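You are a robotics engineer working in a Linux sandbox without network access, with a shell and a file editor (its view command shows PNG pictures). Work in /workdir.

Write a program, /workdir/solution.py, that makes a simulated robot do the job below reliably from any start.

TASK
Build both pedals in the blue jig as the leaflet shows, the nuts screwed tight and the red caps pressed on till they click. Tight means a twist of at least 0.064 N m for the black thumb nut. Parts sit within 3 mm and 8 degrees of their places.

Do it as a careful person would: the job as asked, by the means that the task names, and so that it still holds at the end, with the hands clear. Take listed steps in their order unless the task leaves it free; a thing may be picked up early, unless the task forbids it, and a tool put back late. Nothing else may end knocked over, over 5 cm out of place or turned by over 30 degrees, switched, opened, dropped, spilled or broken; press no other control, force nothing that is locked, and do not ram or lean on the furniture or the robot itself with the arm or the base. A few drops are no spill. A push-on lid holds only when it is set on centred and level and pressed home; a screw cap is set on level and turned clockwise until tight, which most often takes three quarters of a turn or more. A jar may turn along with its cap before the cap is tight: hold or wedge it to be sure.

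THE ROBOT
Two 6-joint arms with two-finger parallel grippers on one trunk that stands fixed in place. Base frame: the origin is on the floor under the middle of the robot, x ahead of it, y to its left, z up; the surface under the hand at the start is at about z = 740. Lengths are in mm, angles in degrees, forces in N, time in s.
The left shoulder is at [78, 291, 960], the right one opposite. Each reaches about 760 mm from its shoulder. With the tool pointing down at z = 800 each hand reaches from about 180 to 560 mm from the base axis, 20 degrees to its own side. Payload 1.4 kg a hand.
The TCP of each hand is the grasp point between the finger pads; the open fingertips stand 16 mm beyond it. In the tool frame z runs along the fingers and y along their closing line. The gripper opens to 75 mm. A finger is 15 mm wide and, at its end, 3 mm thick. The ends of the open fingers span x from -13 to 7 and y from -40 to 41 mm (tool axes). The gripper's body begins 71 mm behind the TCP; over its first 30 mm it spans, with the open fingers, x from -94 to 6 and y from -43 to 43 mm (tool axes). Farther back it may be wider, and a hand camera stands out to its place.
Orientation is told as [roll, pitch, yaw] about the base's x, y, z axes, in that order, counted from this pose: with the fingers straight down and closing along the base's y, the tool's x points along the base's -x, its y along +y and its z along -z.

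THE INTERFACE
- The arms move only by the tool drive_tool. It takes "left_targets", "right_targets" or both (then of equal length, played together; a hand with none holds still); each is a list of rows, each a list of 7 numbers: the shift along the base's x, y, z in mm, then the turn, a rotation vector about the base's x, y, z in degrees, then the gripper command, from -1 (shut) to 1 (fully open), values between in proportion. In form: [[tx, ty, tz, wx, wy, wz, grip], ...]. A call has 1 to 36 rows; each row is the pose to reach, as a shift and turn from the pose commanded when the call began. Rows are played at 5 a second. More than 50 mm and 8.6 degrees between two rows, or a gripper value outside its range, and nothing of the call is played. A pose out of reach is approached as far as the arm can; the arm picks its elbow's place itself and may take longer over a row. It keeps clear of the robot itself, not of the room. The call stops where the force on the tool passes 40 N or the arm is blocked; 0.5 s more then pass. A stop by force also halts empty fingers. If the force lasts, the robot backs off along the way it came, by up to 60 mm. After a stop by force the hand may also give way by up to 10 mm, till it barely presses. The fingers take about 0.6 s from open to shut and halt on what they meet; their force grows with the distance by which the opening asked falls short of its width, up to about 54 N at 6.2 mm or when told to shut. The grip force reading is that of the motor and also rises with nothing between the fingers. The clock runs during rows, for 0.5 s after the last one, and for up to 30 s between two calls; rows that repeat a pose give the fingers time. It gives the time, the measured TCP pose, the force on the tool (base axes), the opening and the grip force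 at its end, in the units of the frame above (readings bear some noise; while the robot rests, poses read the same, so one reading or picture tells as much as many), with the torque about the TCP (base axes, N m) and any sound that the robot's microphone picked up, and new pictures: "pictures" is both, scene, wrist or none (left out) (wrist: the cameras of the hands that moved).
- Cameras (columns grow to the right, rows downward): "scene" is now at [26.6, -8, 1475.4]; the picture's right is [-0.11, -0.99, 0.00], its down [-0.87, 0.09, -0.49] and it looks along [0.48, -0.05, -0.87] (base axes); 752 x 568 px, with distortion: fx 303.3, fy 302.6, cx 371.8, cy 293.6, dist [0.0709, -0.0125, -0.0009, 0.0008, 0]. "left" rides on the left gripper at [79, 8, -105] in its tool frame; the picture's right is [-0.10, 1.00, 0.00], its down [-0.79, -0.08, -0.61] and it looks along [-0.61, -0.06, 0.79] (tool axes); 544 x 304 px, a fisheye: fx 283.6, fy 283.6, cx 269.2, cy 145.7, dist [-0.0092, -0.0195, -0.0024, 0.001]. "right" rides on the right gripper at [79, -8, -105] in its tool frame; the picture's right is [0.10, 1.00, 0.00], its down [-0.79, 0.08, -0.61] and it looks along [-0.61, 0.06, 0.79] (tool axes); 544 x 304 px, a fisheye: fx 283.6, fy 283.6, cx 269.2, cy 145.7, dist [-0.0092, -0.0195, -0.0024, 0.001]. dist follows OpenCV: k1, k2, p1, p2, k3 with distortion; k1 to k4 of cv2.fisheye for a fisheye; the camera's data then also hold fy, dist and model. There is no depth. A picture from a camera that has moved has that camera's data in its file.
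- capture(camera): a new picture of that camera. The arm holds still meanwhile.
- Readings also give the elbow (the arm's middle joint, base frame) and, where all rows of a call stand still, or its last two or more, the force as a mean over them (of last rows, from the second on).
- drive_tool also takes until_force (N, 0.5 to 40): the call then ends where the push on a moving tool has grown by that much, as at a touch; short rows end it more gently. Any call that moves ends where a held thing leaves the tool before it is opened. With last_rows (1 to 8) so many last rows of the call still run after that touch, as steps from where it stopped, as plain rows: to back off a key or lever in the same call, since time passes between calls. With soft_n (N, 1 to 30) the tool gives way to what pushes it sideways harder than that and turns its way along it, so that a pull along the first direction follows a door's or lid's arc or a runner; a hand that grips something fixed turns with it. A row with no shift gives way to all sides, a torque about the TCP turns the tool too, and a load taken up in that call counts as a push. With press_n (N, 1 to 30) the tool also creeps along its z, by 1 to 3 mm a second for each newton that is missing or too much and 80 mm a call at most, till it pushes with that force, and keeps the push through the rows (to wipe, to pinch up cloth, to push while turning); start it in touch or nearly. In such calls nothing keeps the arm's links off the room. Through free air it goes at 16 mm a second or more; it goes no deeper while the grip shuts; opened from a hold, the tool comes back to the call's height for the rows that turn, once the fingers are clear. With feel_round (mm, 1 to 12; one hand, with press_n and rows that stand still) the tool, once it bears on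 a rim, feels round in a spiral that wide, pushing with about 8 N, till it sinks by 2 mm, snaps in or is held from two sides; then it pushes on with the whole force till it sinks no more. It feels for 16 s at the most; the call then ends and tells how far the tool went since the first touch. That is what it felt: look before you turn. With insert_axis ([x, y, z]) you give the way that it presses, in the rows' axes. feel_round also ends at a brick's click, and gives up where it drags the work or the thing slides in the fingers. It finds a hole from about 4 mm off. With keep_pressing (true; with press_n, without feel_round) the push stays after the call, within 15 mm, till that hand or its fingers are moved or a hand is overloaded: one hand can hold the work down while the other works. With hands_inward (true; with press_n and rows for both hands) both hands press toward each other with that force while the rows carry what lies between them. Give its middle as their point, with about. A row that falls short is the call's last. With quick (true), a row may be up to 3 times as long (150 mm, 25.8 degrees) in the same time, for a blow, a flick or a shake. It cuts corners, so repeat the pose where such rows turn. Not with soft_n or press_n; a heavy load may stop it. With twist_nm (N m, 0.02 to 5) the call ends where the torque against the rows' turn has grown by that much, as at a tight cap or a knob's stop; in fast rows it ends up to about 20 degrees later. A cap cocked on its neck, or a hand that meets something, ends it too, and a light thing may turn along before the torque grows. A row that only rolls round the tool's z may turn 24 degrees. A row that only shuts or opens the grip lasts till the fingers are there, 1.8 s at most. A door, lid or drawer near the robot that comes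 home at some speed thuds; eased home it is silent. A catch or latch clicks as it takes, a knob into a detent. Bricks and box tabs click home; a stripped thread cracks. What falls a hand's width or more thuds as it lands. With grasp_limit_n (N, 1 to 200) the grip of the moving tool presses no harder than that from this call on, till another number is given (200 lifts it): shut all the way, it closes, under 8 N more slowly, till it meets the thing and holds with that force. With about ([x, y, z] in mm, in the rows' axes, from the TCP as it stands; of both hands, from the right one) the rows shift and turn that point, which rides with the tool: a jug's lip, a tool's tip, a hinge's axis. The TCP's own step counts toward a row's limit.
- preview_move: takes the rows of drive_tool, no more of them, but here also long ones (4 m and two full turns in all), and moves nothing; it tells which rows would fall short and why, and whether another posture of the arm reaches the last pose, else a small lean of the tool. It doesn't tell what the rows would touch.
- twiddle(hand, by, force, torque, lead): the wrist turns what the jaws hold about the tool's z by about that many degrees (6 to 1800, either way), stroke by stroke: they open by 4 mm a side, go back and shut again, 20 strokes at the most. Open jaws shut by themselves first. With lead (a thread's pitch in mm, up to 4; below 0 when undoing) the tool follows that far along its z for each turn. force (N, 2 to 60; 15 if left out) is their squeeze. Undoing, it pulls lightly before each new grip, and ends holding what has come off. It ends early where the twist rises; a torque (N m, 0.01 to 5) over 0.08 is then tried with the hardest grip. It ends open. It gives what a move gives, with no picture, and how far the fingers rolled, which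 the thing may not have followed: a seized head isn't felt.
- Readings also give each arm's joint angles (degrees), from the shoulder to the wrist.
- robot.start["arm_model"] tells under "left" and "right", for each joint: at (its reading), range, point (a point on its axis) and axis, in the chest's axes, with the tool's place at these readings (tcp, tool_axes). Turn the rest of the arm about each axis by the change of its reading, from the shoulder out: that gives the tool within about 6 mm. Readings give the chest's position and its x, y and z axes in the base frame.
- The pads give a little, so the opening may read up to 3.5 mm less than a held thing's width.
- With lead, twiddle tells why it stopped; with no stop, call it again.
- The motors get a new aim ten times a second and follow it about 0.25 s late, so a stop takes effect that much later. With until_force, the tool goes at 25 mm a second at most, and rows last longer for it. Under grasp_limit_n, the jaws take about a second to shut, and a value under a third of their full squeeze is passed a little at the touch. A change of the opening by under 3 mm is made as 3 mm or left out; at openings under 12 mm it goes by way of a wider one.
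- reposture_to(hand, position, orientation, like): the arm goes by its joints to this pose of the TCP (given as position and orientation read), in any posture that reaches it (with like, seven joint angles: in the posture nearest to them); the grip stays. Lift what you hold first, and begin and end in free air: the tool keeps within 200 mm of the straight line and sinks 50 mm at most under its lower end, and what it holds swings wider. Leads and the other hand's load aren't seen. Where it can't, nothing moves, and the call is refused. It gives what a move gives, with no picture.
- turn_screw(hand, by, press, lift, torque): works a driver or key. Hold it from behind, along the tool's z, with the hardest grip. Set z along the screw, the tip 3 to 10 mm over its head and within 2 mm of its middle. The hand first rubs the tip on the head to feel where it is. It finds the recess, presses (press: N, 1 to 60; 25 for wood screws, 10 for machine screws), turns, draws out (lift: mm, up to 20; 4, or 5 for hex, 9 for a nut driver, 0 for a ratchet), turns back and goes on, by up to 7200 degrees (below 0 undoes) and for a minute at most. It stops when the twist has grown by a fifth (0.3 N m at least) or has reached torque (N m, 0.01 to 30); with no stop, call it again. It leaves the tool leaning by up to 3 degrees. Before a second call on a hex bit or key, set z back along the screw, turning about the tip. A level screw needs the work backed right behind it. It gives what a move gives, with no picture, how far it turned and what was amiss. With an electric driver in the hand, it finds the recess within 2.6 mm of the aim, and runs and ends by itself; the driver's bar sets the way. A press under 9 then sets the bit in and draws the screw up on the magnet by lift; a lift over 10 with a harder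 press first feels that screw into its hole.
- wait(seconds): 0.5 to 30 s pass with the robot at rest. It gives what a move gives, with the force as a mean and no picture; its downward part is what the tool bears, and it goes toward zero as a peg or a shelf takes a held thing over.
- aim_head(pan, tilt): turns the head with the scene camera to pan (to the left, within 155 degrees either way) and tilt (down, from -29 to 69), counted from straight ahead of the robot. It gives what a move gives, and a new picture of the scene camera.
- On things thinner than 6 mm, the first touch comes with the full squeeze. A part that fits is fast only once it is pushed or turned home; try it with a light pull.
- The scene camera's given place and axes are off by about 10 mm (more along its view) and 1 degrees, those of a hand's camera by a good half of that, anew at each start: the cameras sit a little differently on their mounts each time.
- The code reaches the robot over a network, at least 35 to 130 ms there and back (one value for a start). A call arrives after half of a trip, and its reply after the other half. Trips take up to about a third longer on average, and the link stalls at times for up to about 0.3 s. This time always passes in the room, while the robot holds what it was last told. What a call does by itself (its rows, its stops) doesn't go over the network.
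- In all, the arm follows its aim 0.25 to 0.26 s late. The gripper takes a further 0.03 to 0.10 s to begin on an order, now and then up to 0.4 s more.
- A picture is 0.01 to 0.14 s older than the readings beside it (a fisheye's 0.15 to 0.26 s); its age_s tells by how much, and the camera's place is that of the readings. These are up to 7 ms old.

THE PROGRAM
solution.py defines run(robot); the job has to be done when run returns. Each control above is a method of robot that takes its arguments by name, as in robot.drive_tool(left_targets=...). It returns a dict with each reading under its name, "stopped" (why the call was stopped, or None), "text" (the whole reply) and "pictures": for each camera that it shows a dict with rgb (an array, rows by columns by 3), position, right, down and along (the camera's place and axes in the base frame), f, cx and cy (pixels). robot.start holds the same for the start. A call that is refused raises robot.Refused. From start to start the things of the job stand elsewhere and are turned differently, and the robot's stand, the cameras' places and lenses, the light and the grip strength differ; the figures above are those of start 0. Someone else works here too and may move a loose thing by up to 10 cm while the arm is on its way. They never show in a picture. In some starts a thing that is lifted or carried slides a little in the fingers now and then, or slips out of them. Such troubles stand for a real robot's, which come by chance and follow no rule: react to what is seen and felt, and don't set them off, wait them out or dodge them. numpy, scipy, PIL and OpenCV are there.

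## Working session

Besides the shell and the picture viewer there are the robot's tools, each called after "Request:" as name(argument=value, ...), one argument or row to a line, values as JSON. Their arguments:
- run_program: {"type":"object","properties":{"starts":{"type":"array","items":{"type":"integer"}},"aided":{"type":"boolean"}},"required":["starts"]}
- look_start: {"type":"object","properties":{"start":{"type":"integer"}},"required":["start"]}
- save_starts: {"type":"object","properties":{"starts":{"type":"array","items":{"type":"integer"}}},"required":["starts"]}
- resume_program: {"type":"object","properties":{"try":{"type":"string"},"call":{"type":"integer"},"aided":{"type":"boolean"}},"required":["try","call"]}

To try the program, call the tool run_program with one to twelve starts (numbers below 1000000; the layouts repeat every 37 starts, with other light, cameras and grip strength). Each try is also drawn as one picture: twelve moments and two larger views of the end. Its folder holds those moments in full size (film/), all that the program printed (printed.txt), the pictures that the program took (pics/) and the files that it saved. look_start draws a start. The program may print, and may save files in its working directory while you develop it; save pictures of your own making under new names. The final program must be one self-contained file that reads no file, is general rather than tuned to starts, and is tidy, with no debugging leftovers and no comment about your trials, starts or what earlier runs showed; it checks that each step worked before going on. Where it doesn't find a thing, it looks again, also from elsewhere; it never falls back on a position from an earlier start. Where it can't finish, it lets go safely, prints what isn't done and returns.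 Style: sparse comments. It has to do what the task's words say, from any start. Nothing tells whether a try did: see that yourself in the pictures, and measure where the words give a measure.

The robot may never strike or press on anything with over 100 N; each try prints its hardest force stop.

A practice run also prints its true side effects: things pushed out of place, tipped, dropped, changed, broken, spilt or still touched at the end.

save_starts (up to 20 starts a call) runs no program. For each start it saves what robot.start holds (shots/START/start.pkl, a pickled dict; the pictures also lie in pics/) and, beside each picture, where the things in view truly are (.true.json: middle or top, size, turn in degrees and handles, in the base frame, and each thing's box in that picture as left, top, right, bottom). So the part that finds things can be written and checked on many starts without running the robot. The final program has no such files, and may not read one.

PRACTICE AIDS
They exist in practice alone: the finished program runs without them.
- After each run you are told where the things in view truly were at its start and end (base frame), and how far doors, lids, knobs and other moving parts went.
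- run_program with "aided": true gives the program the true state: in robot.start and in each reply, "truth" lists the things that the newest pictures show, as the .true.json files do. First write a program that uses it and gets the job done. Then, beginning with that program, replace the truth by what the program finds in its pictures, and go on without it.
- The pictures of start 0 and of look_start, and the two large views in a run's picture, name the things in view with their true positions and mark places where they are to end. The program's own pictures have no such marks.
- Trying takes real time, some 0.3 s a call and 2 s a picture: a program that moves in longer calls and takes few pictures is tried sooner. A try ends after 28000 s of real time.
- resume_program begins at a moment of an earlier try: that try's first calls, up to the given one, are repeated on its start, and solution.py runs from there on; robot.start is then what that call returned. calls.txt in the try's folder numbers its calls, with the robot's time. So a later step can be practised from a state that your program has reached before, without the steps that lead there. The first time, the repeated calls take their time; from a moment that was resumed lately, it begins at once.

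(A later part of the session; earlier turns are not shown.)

```bash
cd /workdir && cat src/i_steps.py src/z_run.py
```

```text
STEPS = {  # the leaflet's order: height of the foot, heights to let go at, edges on the way down (height, how true the aim must be)
    'spindle': (4, [0], [(16, 0.5), (11, 0), (4.7, 0)]),
    'seal': (24, range(0, 50, 4), [(100, 0.8)]),
    'large bearing': (28, range(0, 50, 4), [(96, 0.8)]),
    'body': (28, [0], [(96, 0.8), (89, 0), (10, 0.5), (7, 0)]),
    'small bearing': (102, range(14), [(22, 0.35), (13, 0)]),
    'bush': (108, range(14), [(16, 0.35), (7, 0)]),
    'nut': (115.6, [3], [(8.4, 0.35)]),
    'cap': (104, [3], [(23, 0.8), (7, 0.5)]),
    'reflector': (42, range(0, 22, 2), [(52, 0.3)])}
TOES = {'seal': 14, 'large bearing': 14, 'small bearing': 9, 'bush': 8.5, 'cap': 9}  # the fingers' gap when their tips press
DIMMED = ('seal', 'bush', 'cap', 'reflector')  # these look much darker in the hand's shadow
TIGHT = 0.13  # N m, with a margin over what is asked


class Seat:
    """Where a part belongs. The pedal tells which of its parts are in place, by kind."""

    def __init__(self, kind, y, pedal):
        height, self.drops, self.edges = STEPS[kind]
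        self.kind, self.home, self.pedal = kind, Pose((JIG_X, y, height)), pedal

    @property
    def guides(self):
        return [self.pedal[kind] for kind in ('body', 'spindle') if kind in self.pedal][:1]

    def lean(self):
        """How the pedal stands off its ideal place."""
        return next((guide.pose @ guide.seat.home.inv() for guide in self.guides), Pose())

    def stop(self, room):
        return Stop(self.home, self.edges[0][0] + 5, self.drops, room=room, drop_cost=0.2 if self.kind == 'seal' else 0.04)

    def offset(self, part):
        return (self.lean() @ self.home).local(where(part) @ part.skin.mean(0)) - part.skin.mean(0)

    def holds(self, part):
        x, y, z = self.offset(part)
        down = part.snapped if self.kind == 'cap' else z < (7 if self.kind == 'nut' else 1.8)
        return part.trusted and part.hand is None and np.hypot(x, y) < 2 and down

    def caught(self, part):
        """Whether the part is on the pedal, but has yet to be pushed home."""
        x, y, z = self.offset(part)
        on = part.trusted and part.hand is None and np.hypot(x, y) < 2.5 and z < self.edges[-1 if self.kind == 'cap' else 0][0] - 1.5
        return on and self.kind in TOES and not self.holds(part)

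    def find(self, cell, part, view):
        """Looks for the part in this seat, or caught above it."""
        best, pose, last, top = 0.35 + 0.03 * min(len(part.tried), 4), None, part.pose, self.edges[0][0]
        heights = (5.5, 8) if self.kind == 'nut' else np.arange(0, top + 3, 2.5)
        part.trusted, part.snapped = True, cell.clicked
        for height, part.shade in itertools.product(heights, (0.45, 1) if self.kind in DIMMED else (1,)):
            part.put((self.lean() @ self.home).shifted(Z * height), spread((0.4, 0.4, 1.5), 2))
            fit([view], cell.scene(), [part], only=[part], reaches=(4, 2, 2))
            score = part.found * min(1, part.shown / 8)
            if score > best and self.offset(part)[2] > -1.8:
                best, pose = score, part.pose
                if score > 0.45 and self.holds(part):
                    break
        part.put(pose or last, spread(0.5, 1.5))
        part.trusted, part.shade, part.misses, part.rise = pose is not None, 1.0, 0, top + 8 - self.offset(part)[2]
        say('  in seat', part.kind, f1(self.offset(part)), '%.2f' % best, part.shown, part.trusted) #DEV
        return part.trusted

    def take(self, part):
        part.put(self.home, hinged(Z * (10 - self.home.p[2]), (0.25, 0.25, 0.1), (0.35, 0.35, 1)))
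        part.done, self.pedal[self.kind] = True, part


def held_at(part, leg, height, hop=(0, 0, 0)):
    """The tool's pose that holds the part so high above its seat."""
    target = (part.seat.lean() @ leg.target).shifted(Z * height + np.array(hop[:2]) @ ground_axes(leg.hand))
    return tool_for(part, Pose(target.p, turn(Z, hop[2]) @ target.R), leg.target @ leg.grip.pose)


def work_in(hand, part, level):
    """By turns taps and rocks the held part on the edge that it stands on, till it has sunk to this level."""
    start, foot = hand.pose, where(part).p
    for k in range(6):
        if part.seat.offset(part)[2] < level:
            break
        if k % 2:
            poses = [start.turned(turn(turn(Z, 45 * i) @ X, 1.8 + k / 4), foot).shifted(-Z * 5) for i in range(12)]
        else:
            poses = [start.shifted(turn(Z, 55 * i) @ X * (0.8 + i / 8) - Z * depth) for i in range(3 * k, 3 * k + 6) for depth in (-1, 5.5)]
        hand.drive(poses + [start.shifted(-Z * 4.5)], dwell=0, loose=True)
        say('  work in', k, '%.1f' % part.seat.offset(part)[2], st(hand)) #DEV


def lower(cell, part, leg, end):
    """Lowers the held part toward its seat; where it lands on an edge it is lifted and aimed anew."""
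    hand, seat, hops = leg.hand, part.seat, iter(HOPS)
    cell.travel(hand, held_at(part, leg, seat.edges[0][0] + 16))
    for edge, tolerance in [(edge, tolerance) for edge, tolerance in seat.edges if edge > end]:
        hop, inner = (0, 0, 0), not tolerance
        while True:
            if tolerance:
                if seat.offset(part)[2] > edge + 25:
                    hand.drive([held_at(part, leg, edge + 12)], pace=8, dwell=0, loose=True)
                hand.drive([held_at(part, leg, edge + 5.5, hop)], pace=3)
                line_up(cell, hand, lambda: held_at(part, leg, edge + 5.5, hop), [part, *seat.guides], tolerance)
            hand.drive([held_at(part, leg, max(edge - 6, end - 1.5), hop)], pace=2, dwell=2, loose=True)
            if inner:
                work_in(hand, part, max(edge - 3.2, end - 0.2))
            height = seat.offset(part)[2]
            if edge < end + 2:
                break
            if height > edge - 3.2:
                view = watch(cell, hand, part, learn=False)
                height = seat.offset(part)[2] + view.pose.p[2] - hand.pose.p[2]
            say('  edge %.0f at %.1f' % (edge, height), f1(ground_axes(hand) @ seat.offset(part)), st(hand)) #DEV
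            if height < edge - (1.2 if part.kind == 'nut' else 2.2) - max(0, np.hypot(*seat.offset(part)[:2]) - 1.5) / 2:
                break
            hop, tolerance = next(hops, None), 0.35
            hand.drive([hand.pose.shifted(Z * (9 if hop else seat.edges[0][0] + 12 - height))], pace=5, dwell=0, loose=True)
            if hop is None:
                raise Trouble('the %s does not go on' % part.kind)
    if seat.offset(part)[2] > end:
        room, bulk = Room(cell.obstacles()), hand.shape(leg.grip.opening)
        end = next((drop for drop in seat.drops if drop >= end and room.clearance(held_at(part, leg, drop), bulk) > 0.5), end)
        hand.drive([held_at(part, leg, end - 1.5)], pace=8 if edge - end > 20 else 2, dwell=2, loose=True)
    say('  lowered', f1(seat.offset(part)), st(hand)) #DEV


def pusher(cell, part, rise):
    """A hand, and its pose in the pedal's frame when the fingertips have pushed the part home."""
    top, room, options = part.seat.home @ (Z * part.skin[:, 2].max()), Room(cell.obstacles(part)), []
    for hand, heading, tilt in itertools.product(cell.hands, range(-135, 136, 15), range(-15, 46, 5)):
        R = attitude(heading, tilt)
        pose = Pose(top - R @ (0.3 + np.clip(tilt, -6, 6), 0, 14), R)
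        cost = hand.reach(pose.p + np.outer((-10, rise), Z), np.array([R, R]))[1].mean() + ((tilt - 5) / 25) ** 2
        options.append((cost + hand.parked + np.linalg.norm(pose.minus(hand.pose)[3:]) / 2, hand, pose))
    for cost, hand, pose in sorted(options, key=lambda option: option[0]):
        bulk = hand.shape(TOES[part.kind] + 8)
        if np.isfinite(cost) and all(room.clearance(pose.shifted(Z * z), bulk) > 2 for z in np.arange(3, rise, 10)):
            return hand, pose
    raise Trouble('no hand can push the %s home' % part.kind)


def push_home(cell, part):
    """Bears on the part with the fingertips, harder and harder: on a ring till it is down, on a cap till it snaps."""
    seat, gap, cap = part.seat, TOES[part.kind], part.kind == 'cap'
    height, rise = seat.offset(part)[2], max(18, 136 - seat.home.p[2] - part.skin[:, 2].max())
    hand, pose = pusher(cell, part, rise)
    say('push', part.kind, hand.side, hd(pose.R), 'h %.1f' % height, stamp(cell)) #DEV

    def above(height):
        return (seat.lean() @ pose).shifted(Z * height)

    cell.travel(hand, above(rise), gap + 8)
    hand.drive([above(height + 6)], pace=8)
    line_up(cell, hand, lambda: above(height + 6), seat.guides, 0.8, 2)
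    hand.drive([above(height + 3)] * 5 + [above(height)], gap, pace=1.5, loose=True)
    rest, drift = above(0), np.zeros(6)
    for force in range(6, 36, 4) if cap else (6, 10, 14, 18):
        aim = hand.pressing(above(np.clip(hand.pose.p[2] - rest.p[2], 0, height)), force).moved(-drift)
        around = [aim.shifted(turn(Z, a) @ X * force / 4) for a in range(0, 360, 45) if force > 6 and not cap]
        hand.drive([aim, *around, aim], pace=3, loose=True)
        drift += 0.7 * hand.pose.minus(rest) * (1, 1, 0, 1, 1, 0)
        say('  press', force, f6(hand.pose.minus(rest)), st(hand), cell.clicked) #DEV
        if cap and cell.clicked or hand.pose.p[2] < rest.p[2] + (-4 - force / 3 if cap else 0.5):
            break
    hand.drive([hand.pose, above(height + 4)], pace=5, dwell=0, loose=True)
    hand.drive([], 2 * part.skin[:, 0].max() + 2 * SPARE, dwell=1)
    seat.find(cell, part, cell.look(hand))
    hand.drive([above(rise)], pace=10, loose=True)


def widest_sweep(cell, nut, options):
    """Of these hands and grips, the one that turns the nut farthest in a stroke, and its headings, clockwise."""
    room, sweeps = Room(cell.obstacles(nut)), []
    headings = np.arange(176, -180, -4)
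    for hand, grip in options:
        poses = [Pose(nut.seat.home.p, turn(Z, heading)) @ grip.pose for heading in headings]
        cost = hand.reach(np.array([pose.p for pose in poses]), np.array([pose.R for pose in poses]))[1]
        clear = [c < 1.4 and hand.reaches(pose.shifted(Z * 26)) and room.clearance(pose, hand.shape(grip.opening)) > 2
                 for pose, c in zip(poses, cost)]
        for free, run in itertools.groupby(range(len(poses)), clear.__getitem__):
            run = headings[list(run)][:56]
            if free and len(run) > 4:
                sweeps.append((len(run) - 3 * awkwardness(poses[0].R[None])[0] - 2 * hand.parked, hand, grip, run[::2]))
    return max(sweeps, key=lambda sweep: sweep[0], default=(0, None, None, []))[1:]


def start_thread(cell, nut, leg):
    """Sets the held nut on the spindle and gives it its first turn."""
    headings = widest_sweep(cell, nut, [(leg.hand, leg.grip)])[2][1:]
    say('  first stroke', headings[:1], headings[-1:]) #DEV
    if len(headings):
        leg.target = Pose(leg.target.p, turn(Z, headings[0]))
    lower(cell, nut, leg, leg.drop)
    if len(headings):
        first, centre = held_at(nut, leg, 4), nut.seat.lean() @ nut.seat.home.p
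        leg.hand.drive([first.turned(turn(Z, heading - headings[0]), centre) for heading in headings], twist_nm=0.1)


def tighten(cell, nut):
    """Turns the nut in strokes, the hand circling it, till the twist has twice stopped the hand with the nut down."""
    seat, grips = nut.seat, [grip for grip in grips_of('nut') if not grip.cost]
    hand, grip, headings = widest_sweep(cell, nut, itertools.product(cell.hands, grips))
    if hand is None:
        raise Trouble('no hand can turn the nut')
    say('tighten', hand.side, hd(grip.pose.R), headings[0], headings[-1], stamp(cell)) #DEV
    height, firm = seat.offset(nut)[2], 0

    def circle(headings, sink=0.0):
        centre = seat.lean() @ seat.home.p + Z * (height - sink)
        return [Pose(centre, turn(Z, heading)) @ grip.pose for heading in headings]

    cell.travel(hand, circle(headings[:1], -24)[0], grip.opening)
    cell.look(hand, *seat.guides)
    hand.drive(circle(headings[:1]), pace=7)
    for _ in range(3200 // (headings[0] - headings[-1]) + 4):
        nut.put((seat.lean() @ seat.home).shifted(Z * height), spread((0.3, 0.3, 0.6), 1))
        cell.look(hand, nut, *seat.guides)
        height = max(seat.offset(nut)[2], -0.5)
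        nut.threaded |= height < 4.8 and nut.found > 0.3
        hand.drive(circle(headings[:1]), 0, dwell=4, grasp_limit_n=45 if firm else GRIP_FORCE)
        gripped = abs(hand.gap - grip.width) < 2.5
        reply = hand.drive(circle(headings[1:], 1.2 if height > 5 else 0.5), twist_nm=TIGHT if firm else 0.09) if gripped else {}
        stopped = 'torque' in (reply.get('stopped') or '')
        passed = headings[headings > (hand.pose @ grip.pose.inv()).yaw - 4]
        say('  stroke h %.1f firm %d stopped %d after %d' % (height, firm, stopped, 8 * len(passed)), st(hand), f1(100 * np.array(reply.get(hand.side + '_moment', 0)))) #DEV
        hand.drive([], grip.opening, dwell=1)
        tight = gripped and height < 2 and (firm and stopped and len(passed) < 7 or firm > 3)
        if tight or not gripped:
            break
        firm = firm + 1 if stopped or height < 0.2 else 0
        height -= 8 * len(passed) / 360 * (not stopped)
        hand.drive(circle(passed[::-1]))
    hand.drive([hand.pose.shifted(Z * 24)], pace=8)
    if not tight:
        nut.put((seat.lean() @ seat.home).shifted(Z * min(height, 6)), nut.cov)
        nut.trusted = nut.threaded
        raise Trouble('the nut does not get tight')


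def fit_in(cell, part, leg):
    hand, seat = leg.hand, part.seat
    if part.kind == 'nut':
        start_thread(cell, part, leg)
    else:
        lower(cell, part, leg, leg.drop)
    hand.release()
    part.put(seat.lean() @ seat.home, spread(0.5, 1.5))
    if part.kind == 'reflector':
        body = seat.pedal['body']
        side = body.pose.local(seat.home.p)[1]
        body.solids = [solid for solid in body.solids if solid.seen or solid.centre[1] * side < 0]
    seat.find(cell, part, cell.look(hand))
    clear = max(leg.retreat[2], seat.edges[0][0] + 14 - leg.drop if part.kind in RINGS else 0)
    hand.drive([hand.pose.shifted(np.r_[leg.retreat[:2], clear])], pace=10, loose=True)


def relocate(cell, part, view=None):
    """Finds a part again; if it was last at its seat, there first."""
    seat, views = part.seat, []
    if seat and np.hypot(*seat.offset(part)[:2]) < 30:
        part.trusted = False
        for height in (5, seat.edges[0][0], 5):
            views.append(glance(cell, seat.home.p + Z * height, views))
            if seat.find(cell, part, views[-1]):
                return
    hunt(cell, part, view)


def recover(cell):
    """Frees the hands, and finds again whatever is not where it was thought to be."""
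    view = survey(cell) if cell.adrift else None
    for hand in cell.hands:
        if hand.load is not None:
            put_away(cell, hand)
    for part in cell.parts:
        if not part.trusted or part.misses > 1 and not part.threaded:
            relocate(cell, part, view)


def survey(cell):
    """Finds the board, shows it to both hands, and gives the head's view of it."""
    base, view = overview(cell)
    cell.settle(base)
    cell.adrift = False
    say('base', f1(base.p), '%.1f' % base.yaw) #DEV
    for hand, side in zip(cell.hands, (1, -1)):
        hand.P[19:25, 19:25] += np.diag(hand.SPREADS[19:25] ** 2) * (np.trace(hand.P[19:22, 19:22]) < 200)
        glance(cell, np.array([75, 60 * side, 0.0]), hands=[hand])
    return view


def allot(cell):
    """Gives each part a seat, the leftmost part of a kind the leftmost seat."""
    if cell.parts[0].seat: return #DEV
    pedals = {y: {} for y in (-SOCKET_Y, SOCKET_Y)}
    for kind in STEPS:
        offsets = (-CHANNEL_Y, CHANNEL_Y) if kind == 'reflector' else (0,)
        parts = sorted((part for part in cell.parts if part.kind == kind), key=lambda part: (part.pose @ part.skin.mean(0))[1])
        for part, (y, offset) in zip(parts, itertools.product(pedals, offsets)):
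            part.seat = Seat(kind, y + offset, pedals[y])


def fetch_early(cell, part):
    """Moves a part to where it can wait, if the growing pedals would make it hard to get at."""
    later = outlook(cell, part)
    cost = cost_of(route(cell, part, later))
    say('later', part.kind, f1(part.pose.p), '%.1f' % cost, stamp(cell)) #DEV
    if cost > 9 and (np.isinf(cost) or cost_of(route(cell, part, cell.obstacles(part), later=Room(later))) < cost - 2):
        bring(cell, part, later=Room(later))


def install(cell, part):
    jammed = part.pushes > 1 and part.seat.offset(part)[2] > 1.8
    if not part.seat.holds(part) and (jammed or not part.seat.caught(part)):
        leg = bring(cell, part)
        with noted(part, leg):
            pick(cell, part, leg)
            part.pushes, cell.clicked = 0, False
            fit_in(cell, part, leg)
    if not part.trusted:
        relocate(cell, part)
    if part.seat.caught(part):
        part.pushes += 1
        push_home(cell, part)
    if not part.trusted:
        relocate(cell, part)
    if not part.seat.holds(part):
        raise Trouble('the %s did not reach its seat' % part.kind)
    if part.kind == 'nut':
        tighten(cell, part)
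    part.seat.take(part)


def persist(cell, step, *arguments, tries=6):
    for k in range(tries):
        try:
            recover(cell)
            return step(cell, *arguments)
        except cell.mishaps as trouble:
            if not isinstance(trouble, Trouble): import traceback; say(traceback.format_exc()) #DEV
            print('Trying again:' if k < tries - 1 else 'Giving up:', trouble)
            say('TROUBLE', trouble, stamp(cell)) #DEV
    raise Trouble('a step failed %d times' % tries)


def build(cell):
    persist(cell, allot)
    checkpoint(cell) #DEV
    for part in cell.parts:
        if part.kind in STRAYS:
            if any(other.done for other in cell.parts): break #DEV
            with contextlib.suppress(Trouble):
                persist(cell, fetch_early, part, tries=3)
    for k, kind in enumerate(STEPS):
        parts = [part for part in cell.parts if part.kind == kind]
        for part in sorted(parts, key=lambda part: part.seat.home.p[1], reverse=k % 2 == 1):
            if part.done: continue #DEV
            persist(cell, install, part)
            checkpoint(cell) #DEV


def withdraw(cell):
    """Sets down whatever is still held, and takes the hands out of the way."""
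    for hand in cell.hands:
        with contextlib.suppress(*cell.mishaps):
            if hand.load is not None:
                put_away(cell, hand)
        with contextlib.suppress(*cell.mishaps):
            if hand.load is not None:
                hand.drive([hand.pose.shifted(-Z * (hand.pose.p[2] + THICKNESS))], pace=5, until_force=6)
                hand.release()
                hand.drive([hand.pose.shifted(Z * 60)], pace=8)
    for hand in cell.hands:
        with contextlib.suppress(*cell.mishaps):
            cell.park(hand)


def run(robot):
    robot = Counted(robot) #DEV
    cell = Cell(robot)
    if STATE: cell = resume(robot._r) #DEV
    try:
        build(cell)
    except Trouble as trouble:
        print('Stopped:', trouble)
    finally:
        withdraw(cell)
    missing = [part.kind for part in cell.parts if not part.done]
    print('Not fitted: ' + ', '.join(missing) if missing else 'Both pedals are built.')
    say('END', missing, stamp(cell)) #DEV
```

```bash
cd /workdir && cat src/a_geometry.py src/b_model.py
```

```text
import contextlib
import functools
import itertools

import cv2
import numpy as np
from scipy.spatial import ConvexHull

X, Y, Z = np.eye(3)


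def unit(v):
    return v / (np.linalg.norm(v, axis=-1, keepdims=True) + 1e-12)


def rot(w):
    return cv2.Rodrigues(np.asarray(w, float))[0]


def rotvec(R):
    w = np.array([R[2, 1] - R[1, 2], R[0, 2] - R[2, 0], R[1, 0] - R[0, 1]]) / 2
    s, c = np.linalg.norm(w), (np.trace(R) - 1) / 2
    if c < -0.99:
        return cv2.Rodrigues(np.ascontiguousarray(R))[0].ravel()
    return w if s < 1e-9 else w * np.arctan2(s, c) / s


def turn(axis, degrees):
    return rot(np.asarray(axis, float) * np.radians(degrees))


def angle(a, b):
    return float(np.degrees(np.arccos(np.clip(unit(a) @ unit(b), -1, 1))))


def wrap(degrees, period=360):
    return (degrees + period / 2) % period - period / 2


def swing(a, b):
    """The shortest rotation that takes direction a to direction b."""
    return turn(unit(np.cross(a, b)), angle(a, b))


def square(R):
    u, _, v = np.linalg.svd(R)
    return u @ v


def spread(shift, degrees):
    """Covariance of a pose from standard deviations in mm and degrees."""
    return np.diag(np.r_[np.broadcast_to(shift, 3), np.radians(np.broadcast_to(degrees, 3))] ** 2)


def lever(r):
    """Maps a small motion (shift, turn) about one point to that about a point r away."""
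    A = np.eye(6)
    A[:3, 3:] = [[0, r[2], -r[1]], [-r[2], 0, r[0]], [r[1], -r[0], 0]]
    return A


def hinged(r, shift, degrees):
    """Covariance of a pose that turns about a point r away from its origin."""
    return lever(-r) @ spread(shift, degrees) @ lever(-r).T


def both(R):
    return np.kron(np.eye(2), R)


class Pose:
    def __init__(self, p=(0, 0, 0), R=None):
        self.p = np.array(p, float)
        self.R = np.eye(3) if R is None else R

    def __matmul__(self, other):
        if isinstance(other, Pose):
            return Pose(self.p + self.R @ other.p, self.R @ other.R)
        return np.asarray(other, float) @ self.R.T + self.p

    def inv(self):
        return Pose(-self.p @ self.R, self.R.T)

    def local(self, points):
        return (points - self.p) @ self.R

    def moved(self, x):
        return Pose(self.p + x[:3], rot(x[3:]) @ self.R)

    def shifted(self, d):
        return Pose(self.p + d, self.R)

    def turned(self, R, about):
        return Pose(about + R @ (self.p - about), R @ self.R)

    def minus(self, other):
        return np.r_[self.p - other.p, rotvec(self.R @ other.R.T)]

    @property
    def axis(self):
        return self.R[:, 2]

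    @property
    def yaw(self):
        return float(np.degrees(np.arctan2(self.R[1, 0] - self.R[0, 1], self.R[0, 0] + self.R[1, 1])))


class Block:
    """A convex solid, given by its corners."""

    def __init__(self, corners, stuff, seen=True):
        self.corners = np.array(corners, float)
        self.stuff, self.seen = stuff, seen
        hull = ConvexHull(self.corners)
        eq = hull.equations
        self.planes = eq[np.unique(np.round(eq, 4) + 0.0, axis=0, return_index=True)[1]]
        edges = {}
        for i, (face, around) in enumerate(zip(hull.simplices, hull.neighbors)):
            for k, j in enumerate(around):
                if eq[i, :3] @ eq[j, :3] < 0.9999:
                    edges[tuple(sorted(np.delete(face, k)))] = (eq[i], eq[j])
        order = sorted(edges)
        self.ends = self.corners[np.array(order)]
        self.sides = np.array([edges[e] for e in order])
        self.centre = (self.corners.min(0) + self.corners.max(0)) / 2
        self.radius = np.linalg.norm(self.corners - self.centre, axis=1).max()
        self.outlines = {}

    def outline(self, eye, step):
        if step not in self.outlines:
            span = self.ends[:, 1] - self.ends[:, 0]
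            count = np.maximum(1, np.linalg.norm(span, axis=1) / step + 0.13).astype(int)
            edge = np.repeat(np.arange(len(count)), count)
            t = np.concatenate([(np.arange(n) + 0.5) / n for n in count])
            self.outlines[step] = self.ends[edge, 0] + span[edge] * t[:, None], unit(span)[edge], edge
        points, tangents, edge = self.outlines[step]
        return points, tangents, ((self.sides @ np.r_[eye, 1]).max(1) > 0)[edge]

    def cast(self, eye, rays):
        slope = rays @ self.planes[:, :3].T
        slope[np.abs(slope) < 1e-12] = 1e-12
        t = -(self.planes @ np.r_[eye, 1]) / slope
        entry = np.where(slope < 0, t, -np.inf)
        face, near = entry.argmax(1), entry.max(1)
        near[(near > np.where(slope > 0, t, np.inf).min(1)) | (near < 0)] = np.inf
        return near, self.planes[face, :3], np.full(len(rays), self.stuff)

    def distance(self, points):
        out = points @ self.planes[:, :3].T + self.planes[:, 3]
        if len(self.planes) == 6:
            return np.where(out.max(1) > 0, np.linalg.norm(np.maximum(out, 0), axis=1), out.max(1))
        return out.max(1)

    def skin(self, step):
        return self.outline(self.centre, step)[0]


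def box(x, y, z, stuff, seen=True):
    return Block([(a, b, c) for a in x for b in y for c in z], stuff, seen)


def prism(polygon, z, stuff):
    return Block([(a, b, c) for a, b in polygon for c in z], stuff)


def hexagon(flats, x=0.0, y=0.0):
    a = np.radians(np.arange(30, 390, 60))
    return np.c_[np.cos(a), np.sin(a)] * flats / np.sqrt(3) + (x, y)


class Turned:
    """A solid of revolution about z. Its profile runs (r, z[, stuff]) from the bottom outward, up and back in."""

    def __init__(self, profile, stuff, at=(0, 0), seen=True):
        self.at = np.array([at[0], at[1], 0.0])
        self.seen = seen
        self.stuffs = np.array([p[2] if len(p) > 2 else stuff for p in profile[:-1]])
        self.profile = np.array([p[:2] for p in profile], float)
        (self.r0, self.z0), (self.r1, self.z1) = self.profile[:-1].T, self.profile[1:].T
        self.normal = unit(np.c_[self.z1 - self.z0, self.r0 - self.r1])
        self.flat = np.abs(self.z1 - self.z0) < 1e-9
        self.slope = (self.r1 - self.r0) / np.where(self.flat, 1, self.z1 - self.z0)
        self.low, self.high = self.profile[:, 1].min(), self.profile[:, 1].max()
        self.width = self.profile[:, 0].max()
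        self.centre = self.at + Z * (self.low + self.high) / 2
        self.radius = np.hypot(self.width, (self.high - self.low) / 2)
        self.outlines = {}

    def outline(self, eye, step):
        if step not in self.outlines:
            rims = self.profile[:-1] if (self.profile[0] == self.profile[-1]).all() else self.profile
            points, tangents = [], []
            for r, z in rims[rims[:, 0] > 0]:
                a = np.linspace(0, 2 * np.pi, 4 * max(2, int(1.6 * r / step + 0.37)), endpoint=False)
                points.append(np.c_[r * np.cos(a), r * np.sin(a), 0 * a + z])
                tangents.append(np.c_[-np.sin(a), np.cos(a), 0 * a])
            count = np.where(self.flat | (self.z1 < self.z0), 0, (self.z1 - self.z0) / step + 0.63).astype(int)
            k = np.repeat(np.arange(len(count)), count)
            t = np.concatenate([(np.arange(n) + 0.5) / max(n, 1) for n in count])
            self.outlines[step] = np.vstack(points), np.vstack(tangents), k, t
        points, tangents, k, t = self.outlines[step]
        e = eye - self.at
        z = self.z0[k] + t * (self.z1 - self.z0)[k]
        r = self.r0[k] + t * (self.r1 - self.r0)[k]
        c = (r + self.slope[k] * (e[2] - z)) / (np.hypot(e[0], e[1]) + 1e-9)
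        half = np.arccos(np.clip(c, -1, 1))
        a = np.arctan2(e[1], e[0]) + np.r_[half, -half]
        r, z, s = np.tile(r, 2), np.tile(z, 2), np.tile(self.slope[k], 2)
        valid = np.r_[np.ones(len(points), bool), np.tile(np.abs(c) < 1, 2)]
        points = np.vstack([points, np.c_[r * np.cos(a), r * np.sin(a), z]])
        tangents = np.vstack([tangents, unit(np.c_[s * np.cos(a), s * np.sin(a), 1 + 0 * a])])
        return points + self.at, tangents, valid

    def cast(self, eye, rays):
        e = eye - self.at
        dx, dy, dz = rays.T[:, :, None]
        r_eye = self.r0 + self.slope * (e[2] - self.z0)
        a = dx * dx + dy * dy - (self.slope * dz) ** 2 + 1e-12
        b = e[0] * dx + e[1] * dy - r_eye * self.slope * dz
        disc = b * b - a * (e[0] ** 2 + e[1] ** 2 - r_eye ** 2)
        t = (-b - np.sign(self.z1 - self.z0) * np.sqrt(np.maximum(disc, 0))) / a
        t = np.where(self.flat, (self.z0 - e[2]) / (dz + 1e-12), t)
        x, y, z = e[0] + t * dx, e[1] + t * dy, e[2] + t * dz
        r = np.hypot(x, y)
        inside = np.where(self.flat, (r - self.r0) * (r - self.r1) <= 0,
                          (disc > 0) & ((z - self.z0) * (z - self.z1) <= 0))
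        t = np.where(inside & (t > 0), t, np.inf)
        k, i = t.argmin(1), np.arange(len(rays))
        radial = self.normal[k, 0] / (r[i, k] + 1e-9)
        return t[i, k], np.c_[x[i, k] * radial, y[i, k] * radial, self.normal[k, 1]], self.stuffs[k]

    def distance(self, points):
        q = points - self.at
        r, z = np.hypot(q[:, 0], q[:, 1])[:, None], q[:, 2:]
        dr, dz = self.r1 - self.r0, self.z1 - self.z0
        t = np.clip(((r - self.r0) * dr + (z - self.z0) * dz) / (dr * dr + dz * dz), 0, 1)
        gap = np.hypot(r - self.r0 - t * dr, z - self.z0 - t * dz).min(1)
        crossed = ((self.z0 > z) != (self.z1 > z)) & (self.r0 + self.slope * (z - self.z0) > r)
        return np.where(crossed.sum(1) % 2 == 1, -gap, gap)

    def skin(self, step):
        sides = [self.outline(self.centre + 1e4 * d, step) for d in (X, Y)]
        return np.vstack([p[ok] for p, _, ok in sides])


# Shapes, in mm. The board's frame starts on its top, in the middle of the row of rings; x points to the jig.
(OTHER, WOOD, MAT, BLUE, SOCKET, WHITE, STAND, GREEN, BRASS, STEEL, MIRROR, ALLOY, DARK, RED, AMBER, BLACK, ROSE,
 PINK, MAROON, DUSK, FINGER) = range(21)
COLOURS = np.array([  # lit from above, and on an upright face
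    [(120, 120, 120), (120, 120, 120)],
    [(195, 165, 118), (95, 78, 48)],
    [(102, 120, 95), (70, 84, 64)],
    [(58, 95, 118), (50, 64, 66)],
    [(12, 25, 33), (12, 25, 33)],
    [(225, 218, 195), (135, 126, 110)],
    [(140, 108, 68), (58, 39, 19)],
    [(36, 105, 52), (22, 62, 32)],
    [(190, 145, 45), (125, 82, 17)],
    [(160, 151, 140), (112, 96, 72)],
    [(95, 92, 86), (72, 66, 56)],
    [(150, 145, 132), (108, 98, 80)],
    [(35, 32, 28), (35, 32, 28)],
    [(190, 44, 36), (155, 33, 26)],
    [(255, 175, 90), (180, 95, 28)],
    [(72, 67, 58), (26, 21, 15)],
    [(78, 18, 16), (78, 18, 16)],
    [(185, 125, 112), (150, 70, 62)],
    [(55, 10, 8), (55, 10, 8)],
    [(90, 50, 50), (60, 13, 9)],
    [(45, 42, 38), (38, 34, 29)]], float)

TABLE_HEIGHT = 740.0
THICKNESS = 12.0
BOARD_X, BOARD_Y = (-41.7, 216.5), (-314.0, 314.0)
AREA = np.array([(-115, -410), (390, 410)])  # where parts may lie
JIG_X, JIG_TOP, SOCKET_Y = 149.8, 20.0, 64.0
STAND_TOP = 10.0
RINGS = {  # place in the row, radius, bore, height, radius of its stand
    'large bearing': (45, 10.6, 6.0, 7.0, 9.0),
    'bush': (100, 6.5, 3.7, 8.0, 5.6),
    'seal': (155, 11.5, 6.1, 4.0, 9.5),
    'small bearing': (210, 8.5, 3.65, 6.0, 7.0),
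    'nut': (265, 8.1, 3.55, 11.0, 6.5)}
CHANNEL_Y = 36.9
CAP = [(0, 25, MAROON), (10.8, 25, MAROON), (10.8, 0), (13, 0), (13, 22), (10, 27), (0, 27)]
POST = [(10.75, JIG_TOP), (16.9, JIG_TOP), (16.9, 42), (13.3, 42), (10.75, 37)]


def pillar(radius, top, at):
    return Turned([(0, 0), (radius, 0), (radius, top), (0, top)], STAND, at)


def board_solids():
    outline = [(JIG_X + a * (31.7 - u), b * (124.7 - v)) for a in (1, -1) for b in (1, -1) for u, v in ((0, 3), (3, 0))]
    solids = [box(BOARD_X, BOARD_Y, (-THICKNESS, 0), WOOD), box((-90, 370), (-365, 365), (-22, -11.2), MAT, False),
              prism(outline, (0, JIG_TOP), BLUE)]
    for s in (1, -1):
        solids.append(prism(hexagon(17.4, JIG_X, s * SOCKET_Y), (JIG_TOP - 0.3, JIG_TOP + 0.02), SOCKET))
        solids += [Block([(JIG_X + a * x, s * SOCKET_Y + b * y, z) for x, z in POST for y in (32, 42)], WHITE)
                   for a in (1, -1) for b in (1, -1)]
        solids += [pillar(ring[4], STAND_TOP, (0, s * ring[0])) for ring in RINGS.values()]
        solids += [box((76.5, 99.5), (s * y - 8, s * y + 8), (0, 18.2), STAND) for y in (165, 220)]
        solids.append(pillar(13.9, 12.9, (102.9, s * 280)))
        solids.append(Turned([(0, 0), (12.8, 0), (12.8, 4), (9.7, 4), (9.7, 9.2), (0, 9.2)], STAND, (179.7, s * 214.8)))
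    return solids


def bench_solids():
    """The bench, and the room beside and behind the mat that the hands stay out of."""
    spans = [((-115, 700), (-620, 620), (-60, -THICKNESS)), ((345, 700), (-620, 620), (-60, 45)), ((420, 700), (-620, 620), (-60, 400))]
    for s in (1, -1):
        spans += [((-115, 700), (s * 425, s * 620), (-60, 25)), ((-300, 700), (s * 575, s * 800), (-60, 600))]
    return [box(*span, OTHER, False) for span in spans]


def ring_solids(kind, stuff, face=None, rim=1.3):
    _, r, bore, h, _ = RINGS[kind]
    foot, top = ([(bore + 1.3, 0, face), (r - rim, 0)], [(r - rim, h, face), (bore + 1.3, h)]) if face else ([], [])
    return [Turned([(bore, 0), *foot, (r, 0), (r, h), *top, (bore, h, DARK if face else stuff), (bore, 0)], stuff)]


def body_solids():
    solids = [Turned([(10.8, 0), (12.9, 0), (12.9, 9.1), (10.1, 11.7), (10.1, 62.1), (12.9, 64.3), (12.9, 76), (10.4, 76),
                      (10.4, 80), (8.65, 80, DARK), (8.65, 74, DARK), (6.6, 74, DARK), (6.6, 7), (10.8, 7), (10.8, 0)], ALLOY)]
    for s in (1, -1):
        solids += [box((-6.55, 6.55), (s * 10, s * 30.1), z, ALLOY) for z in ((6.8, 12.5), (57.1, 63.1))]
        solids.append(box((-9.65, 9.65), (s * 30.1, s * 33.1), (4, 65.8), ALLOY))
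        for a in (1, -1):
            solids.append(box((a * 7.3, a * 9.65), (s * 33.1, s * 40.7), (4, 65.8), ALLOY))
            solids.append(box((a * 5.1, a * 9.65), (s * 40.7, s * 43.15), (4, 65.8), ALLOY))
    return solids + [box((-7.3, 7.3), (s * 33.1, s * 40.7), (14, 65.7), DARK, False) for s in (1, -1)]


SHAPES = {
    'spindle': [prism(hexagon(17.1), (11.3, 20), MIRROR),
                Turned([(0, 0), (6.5, 0), (6.5, 11.3), (0, 11.3)], MIRROR),
                Turned([(0, 20), (5.85, 20), (5.85, 32), (5, 34), (3.5, 94), (3.5, 111), (3, 111), (3, 120), (0, 120)], MIRROR)],
    'seal': ring_solids('seal', GREEN),
    'large bearing': ring_solids('large bearing', STEEL, DARK),
    'body': body_solids(),
    'small bearing': ring_solids('small bearing', STEEL, ROSE, 0.9),
    'bush': ring_solids('bush', BRASS),
    'nut': ring_solids('nut', BLACK),
    'cap': [Turned(CAP, RED)],
    'reflector': [box((-6.85, 6.85), (-3.3, 3.3), (0, 59.7), AMBER)]}
SHADED = {'cap': [Turned(CAP, DUSK)],  # as they look between the fingers
          'reflector': SHAPES['reflector'] + [box((-6.85, 6.85), (-3.3, 3.3), (59.6, 59.75), BLACK, False)]}
LIT = {**SHAPES, 'small bearing': ring_solids('small bearing', STEEL, PINK, 0.9)}  # as they look in the open
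PATTERNED = ('small bearing',)  # its face shows rings too fine to count as edges
STRAYS = ('body', 'cap')  # these have no fixed place

HOMES = ([(kind, (0, s * ring[0], STAND_TOP)) for kind, ring in RINGS.items() for s in (1, -1)]
         + [('reflector', (88, s * y, 0)) for y in (165, 220) for s in (1, -1)]
         + [('spindle', (102.9, s * 280, 2)) for s in (1, -1)])


def finger_blocks(gap, slack=0.0):
    tip = [(6.3, 0, 14), (6.3, 2.8, 14), (-5.7, -0.15, 14), (-5.7, 2.5, 14)]
    middle = [(6.4, 0, -13.2), (6.4, 7.55, -13.2), (-29.4, 0.6, -13.2), (-29.4, 2.5 + 4 * slack, -13.2)]
    root = [(6.6, 0, -45.2), (6.6, 20.7, -45.2), (-58.9, 2.9, -45.2), (-58.9, 4.5 + 14 * slack, -45.2)]
    blocks = []
    for s in (1, -1):
        blocks += [Block((np.array(corners) + Y * gap / 2) * (1, s, 1), FINGER) for corners in (tip + middle, middle + root)]
        blocks.append(box((-90, 6.6 + slack), (s * gap / 2, s * (gap / 2 + 24 + slack)), (-61 - 9 * slack, -45.2), FINGER, False))
    return blocks


def finger_solids(gap):
    return finger_blocks(gap) + [box((-94, 6.5), (gap / 2 - 36, gap / 2 + 23), (-69, -57), FINGER, False),
                                 box((-94, 4), (-43, 43), (-101, -70), FINGER, False)]


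def hand_solids(gap, lens):
    """The room that a hand takes, in its tool frame."""
    camera = [lens @ (x, y, z) for x in (-13, 13) for y in (-13, 13) for z in (-23, 2)]
    bar = [np.add(end, (0, y, z)) for end in ((0, 0, -110), lens @ (0, 0, -12)) for y in (-6, 6) for z in (-6, 6)]
    return finger_blocks(gap, 1) + [box((-95, 7), (-44, 44), (-101, -69), FINGER), box((-90, 0), (-45, 45), (-270, -101), FINGER),
                                    Block(camera, FINGER), Block(bar, FINGER)]
```

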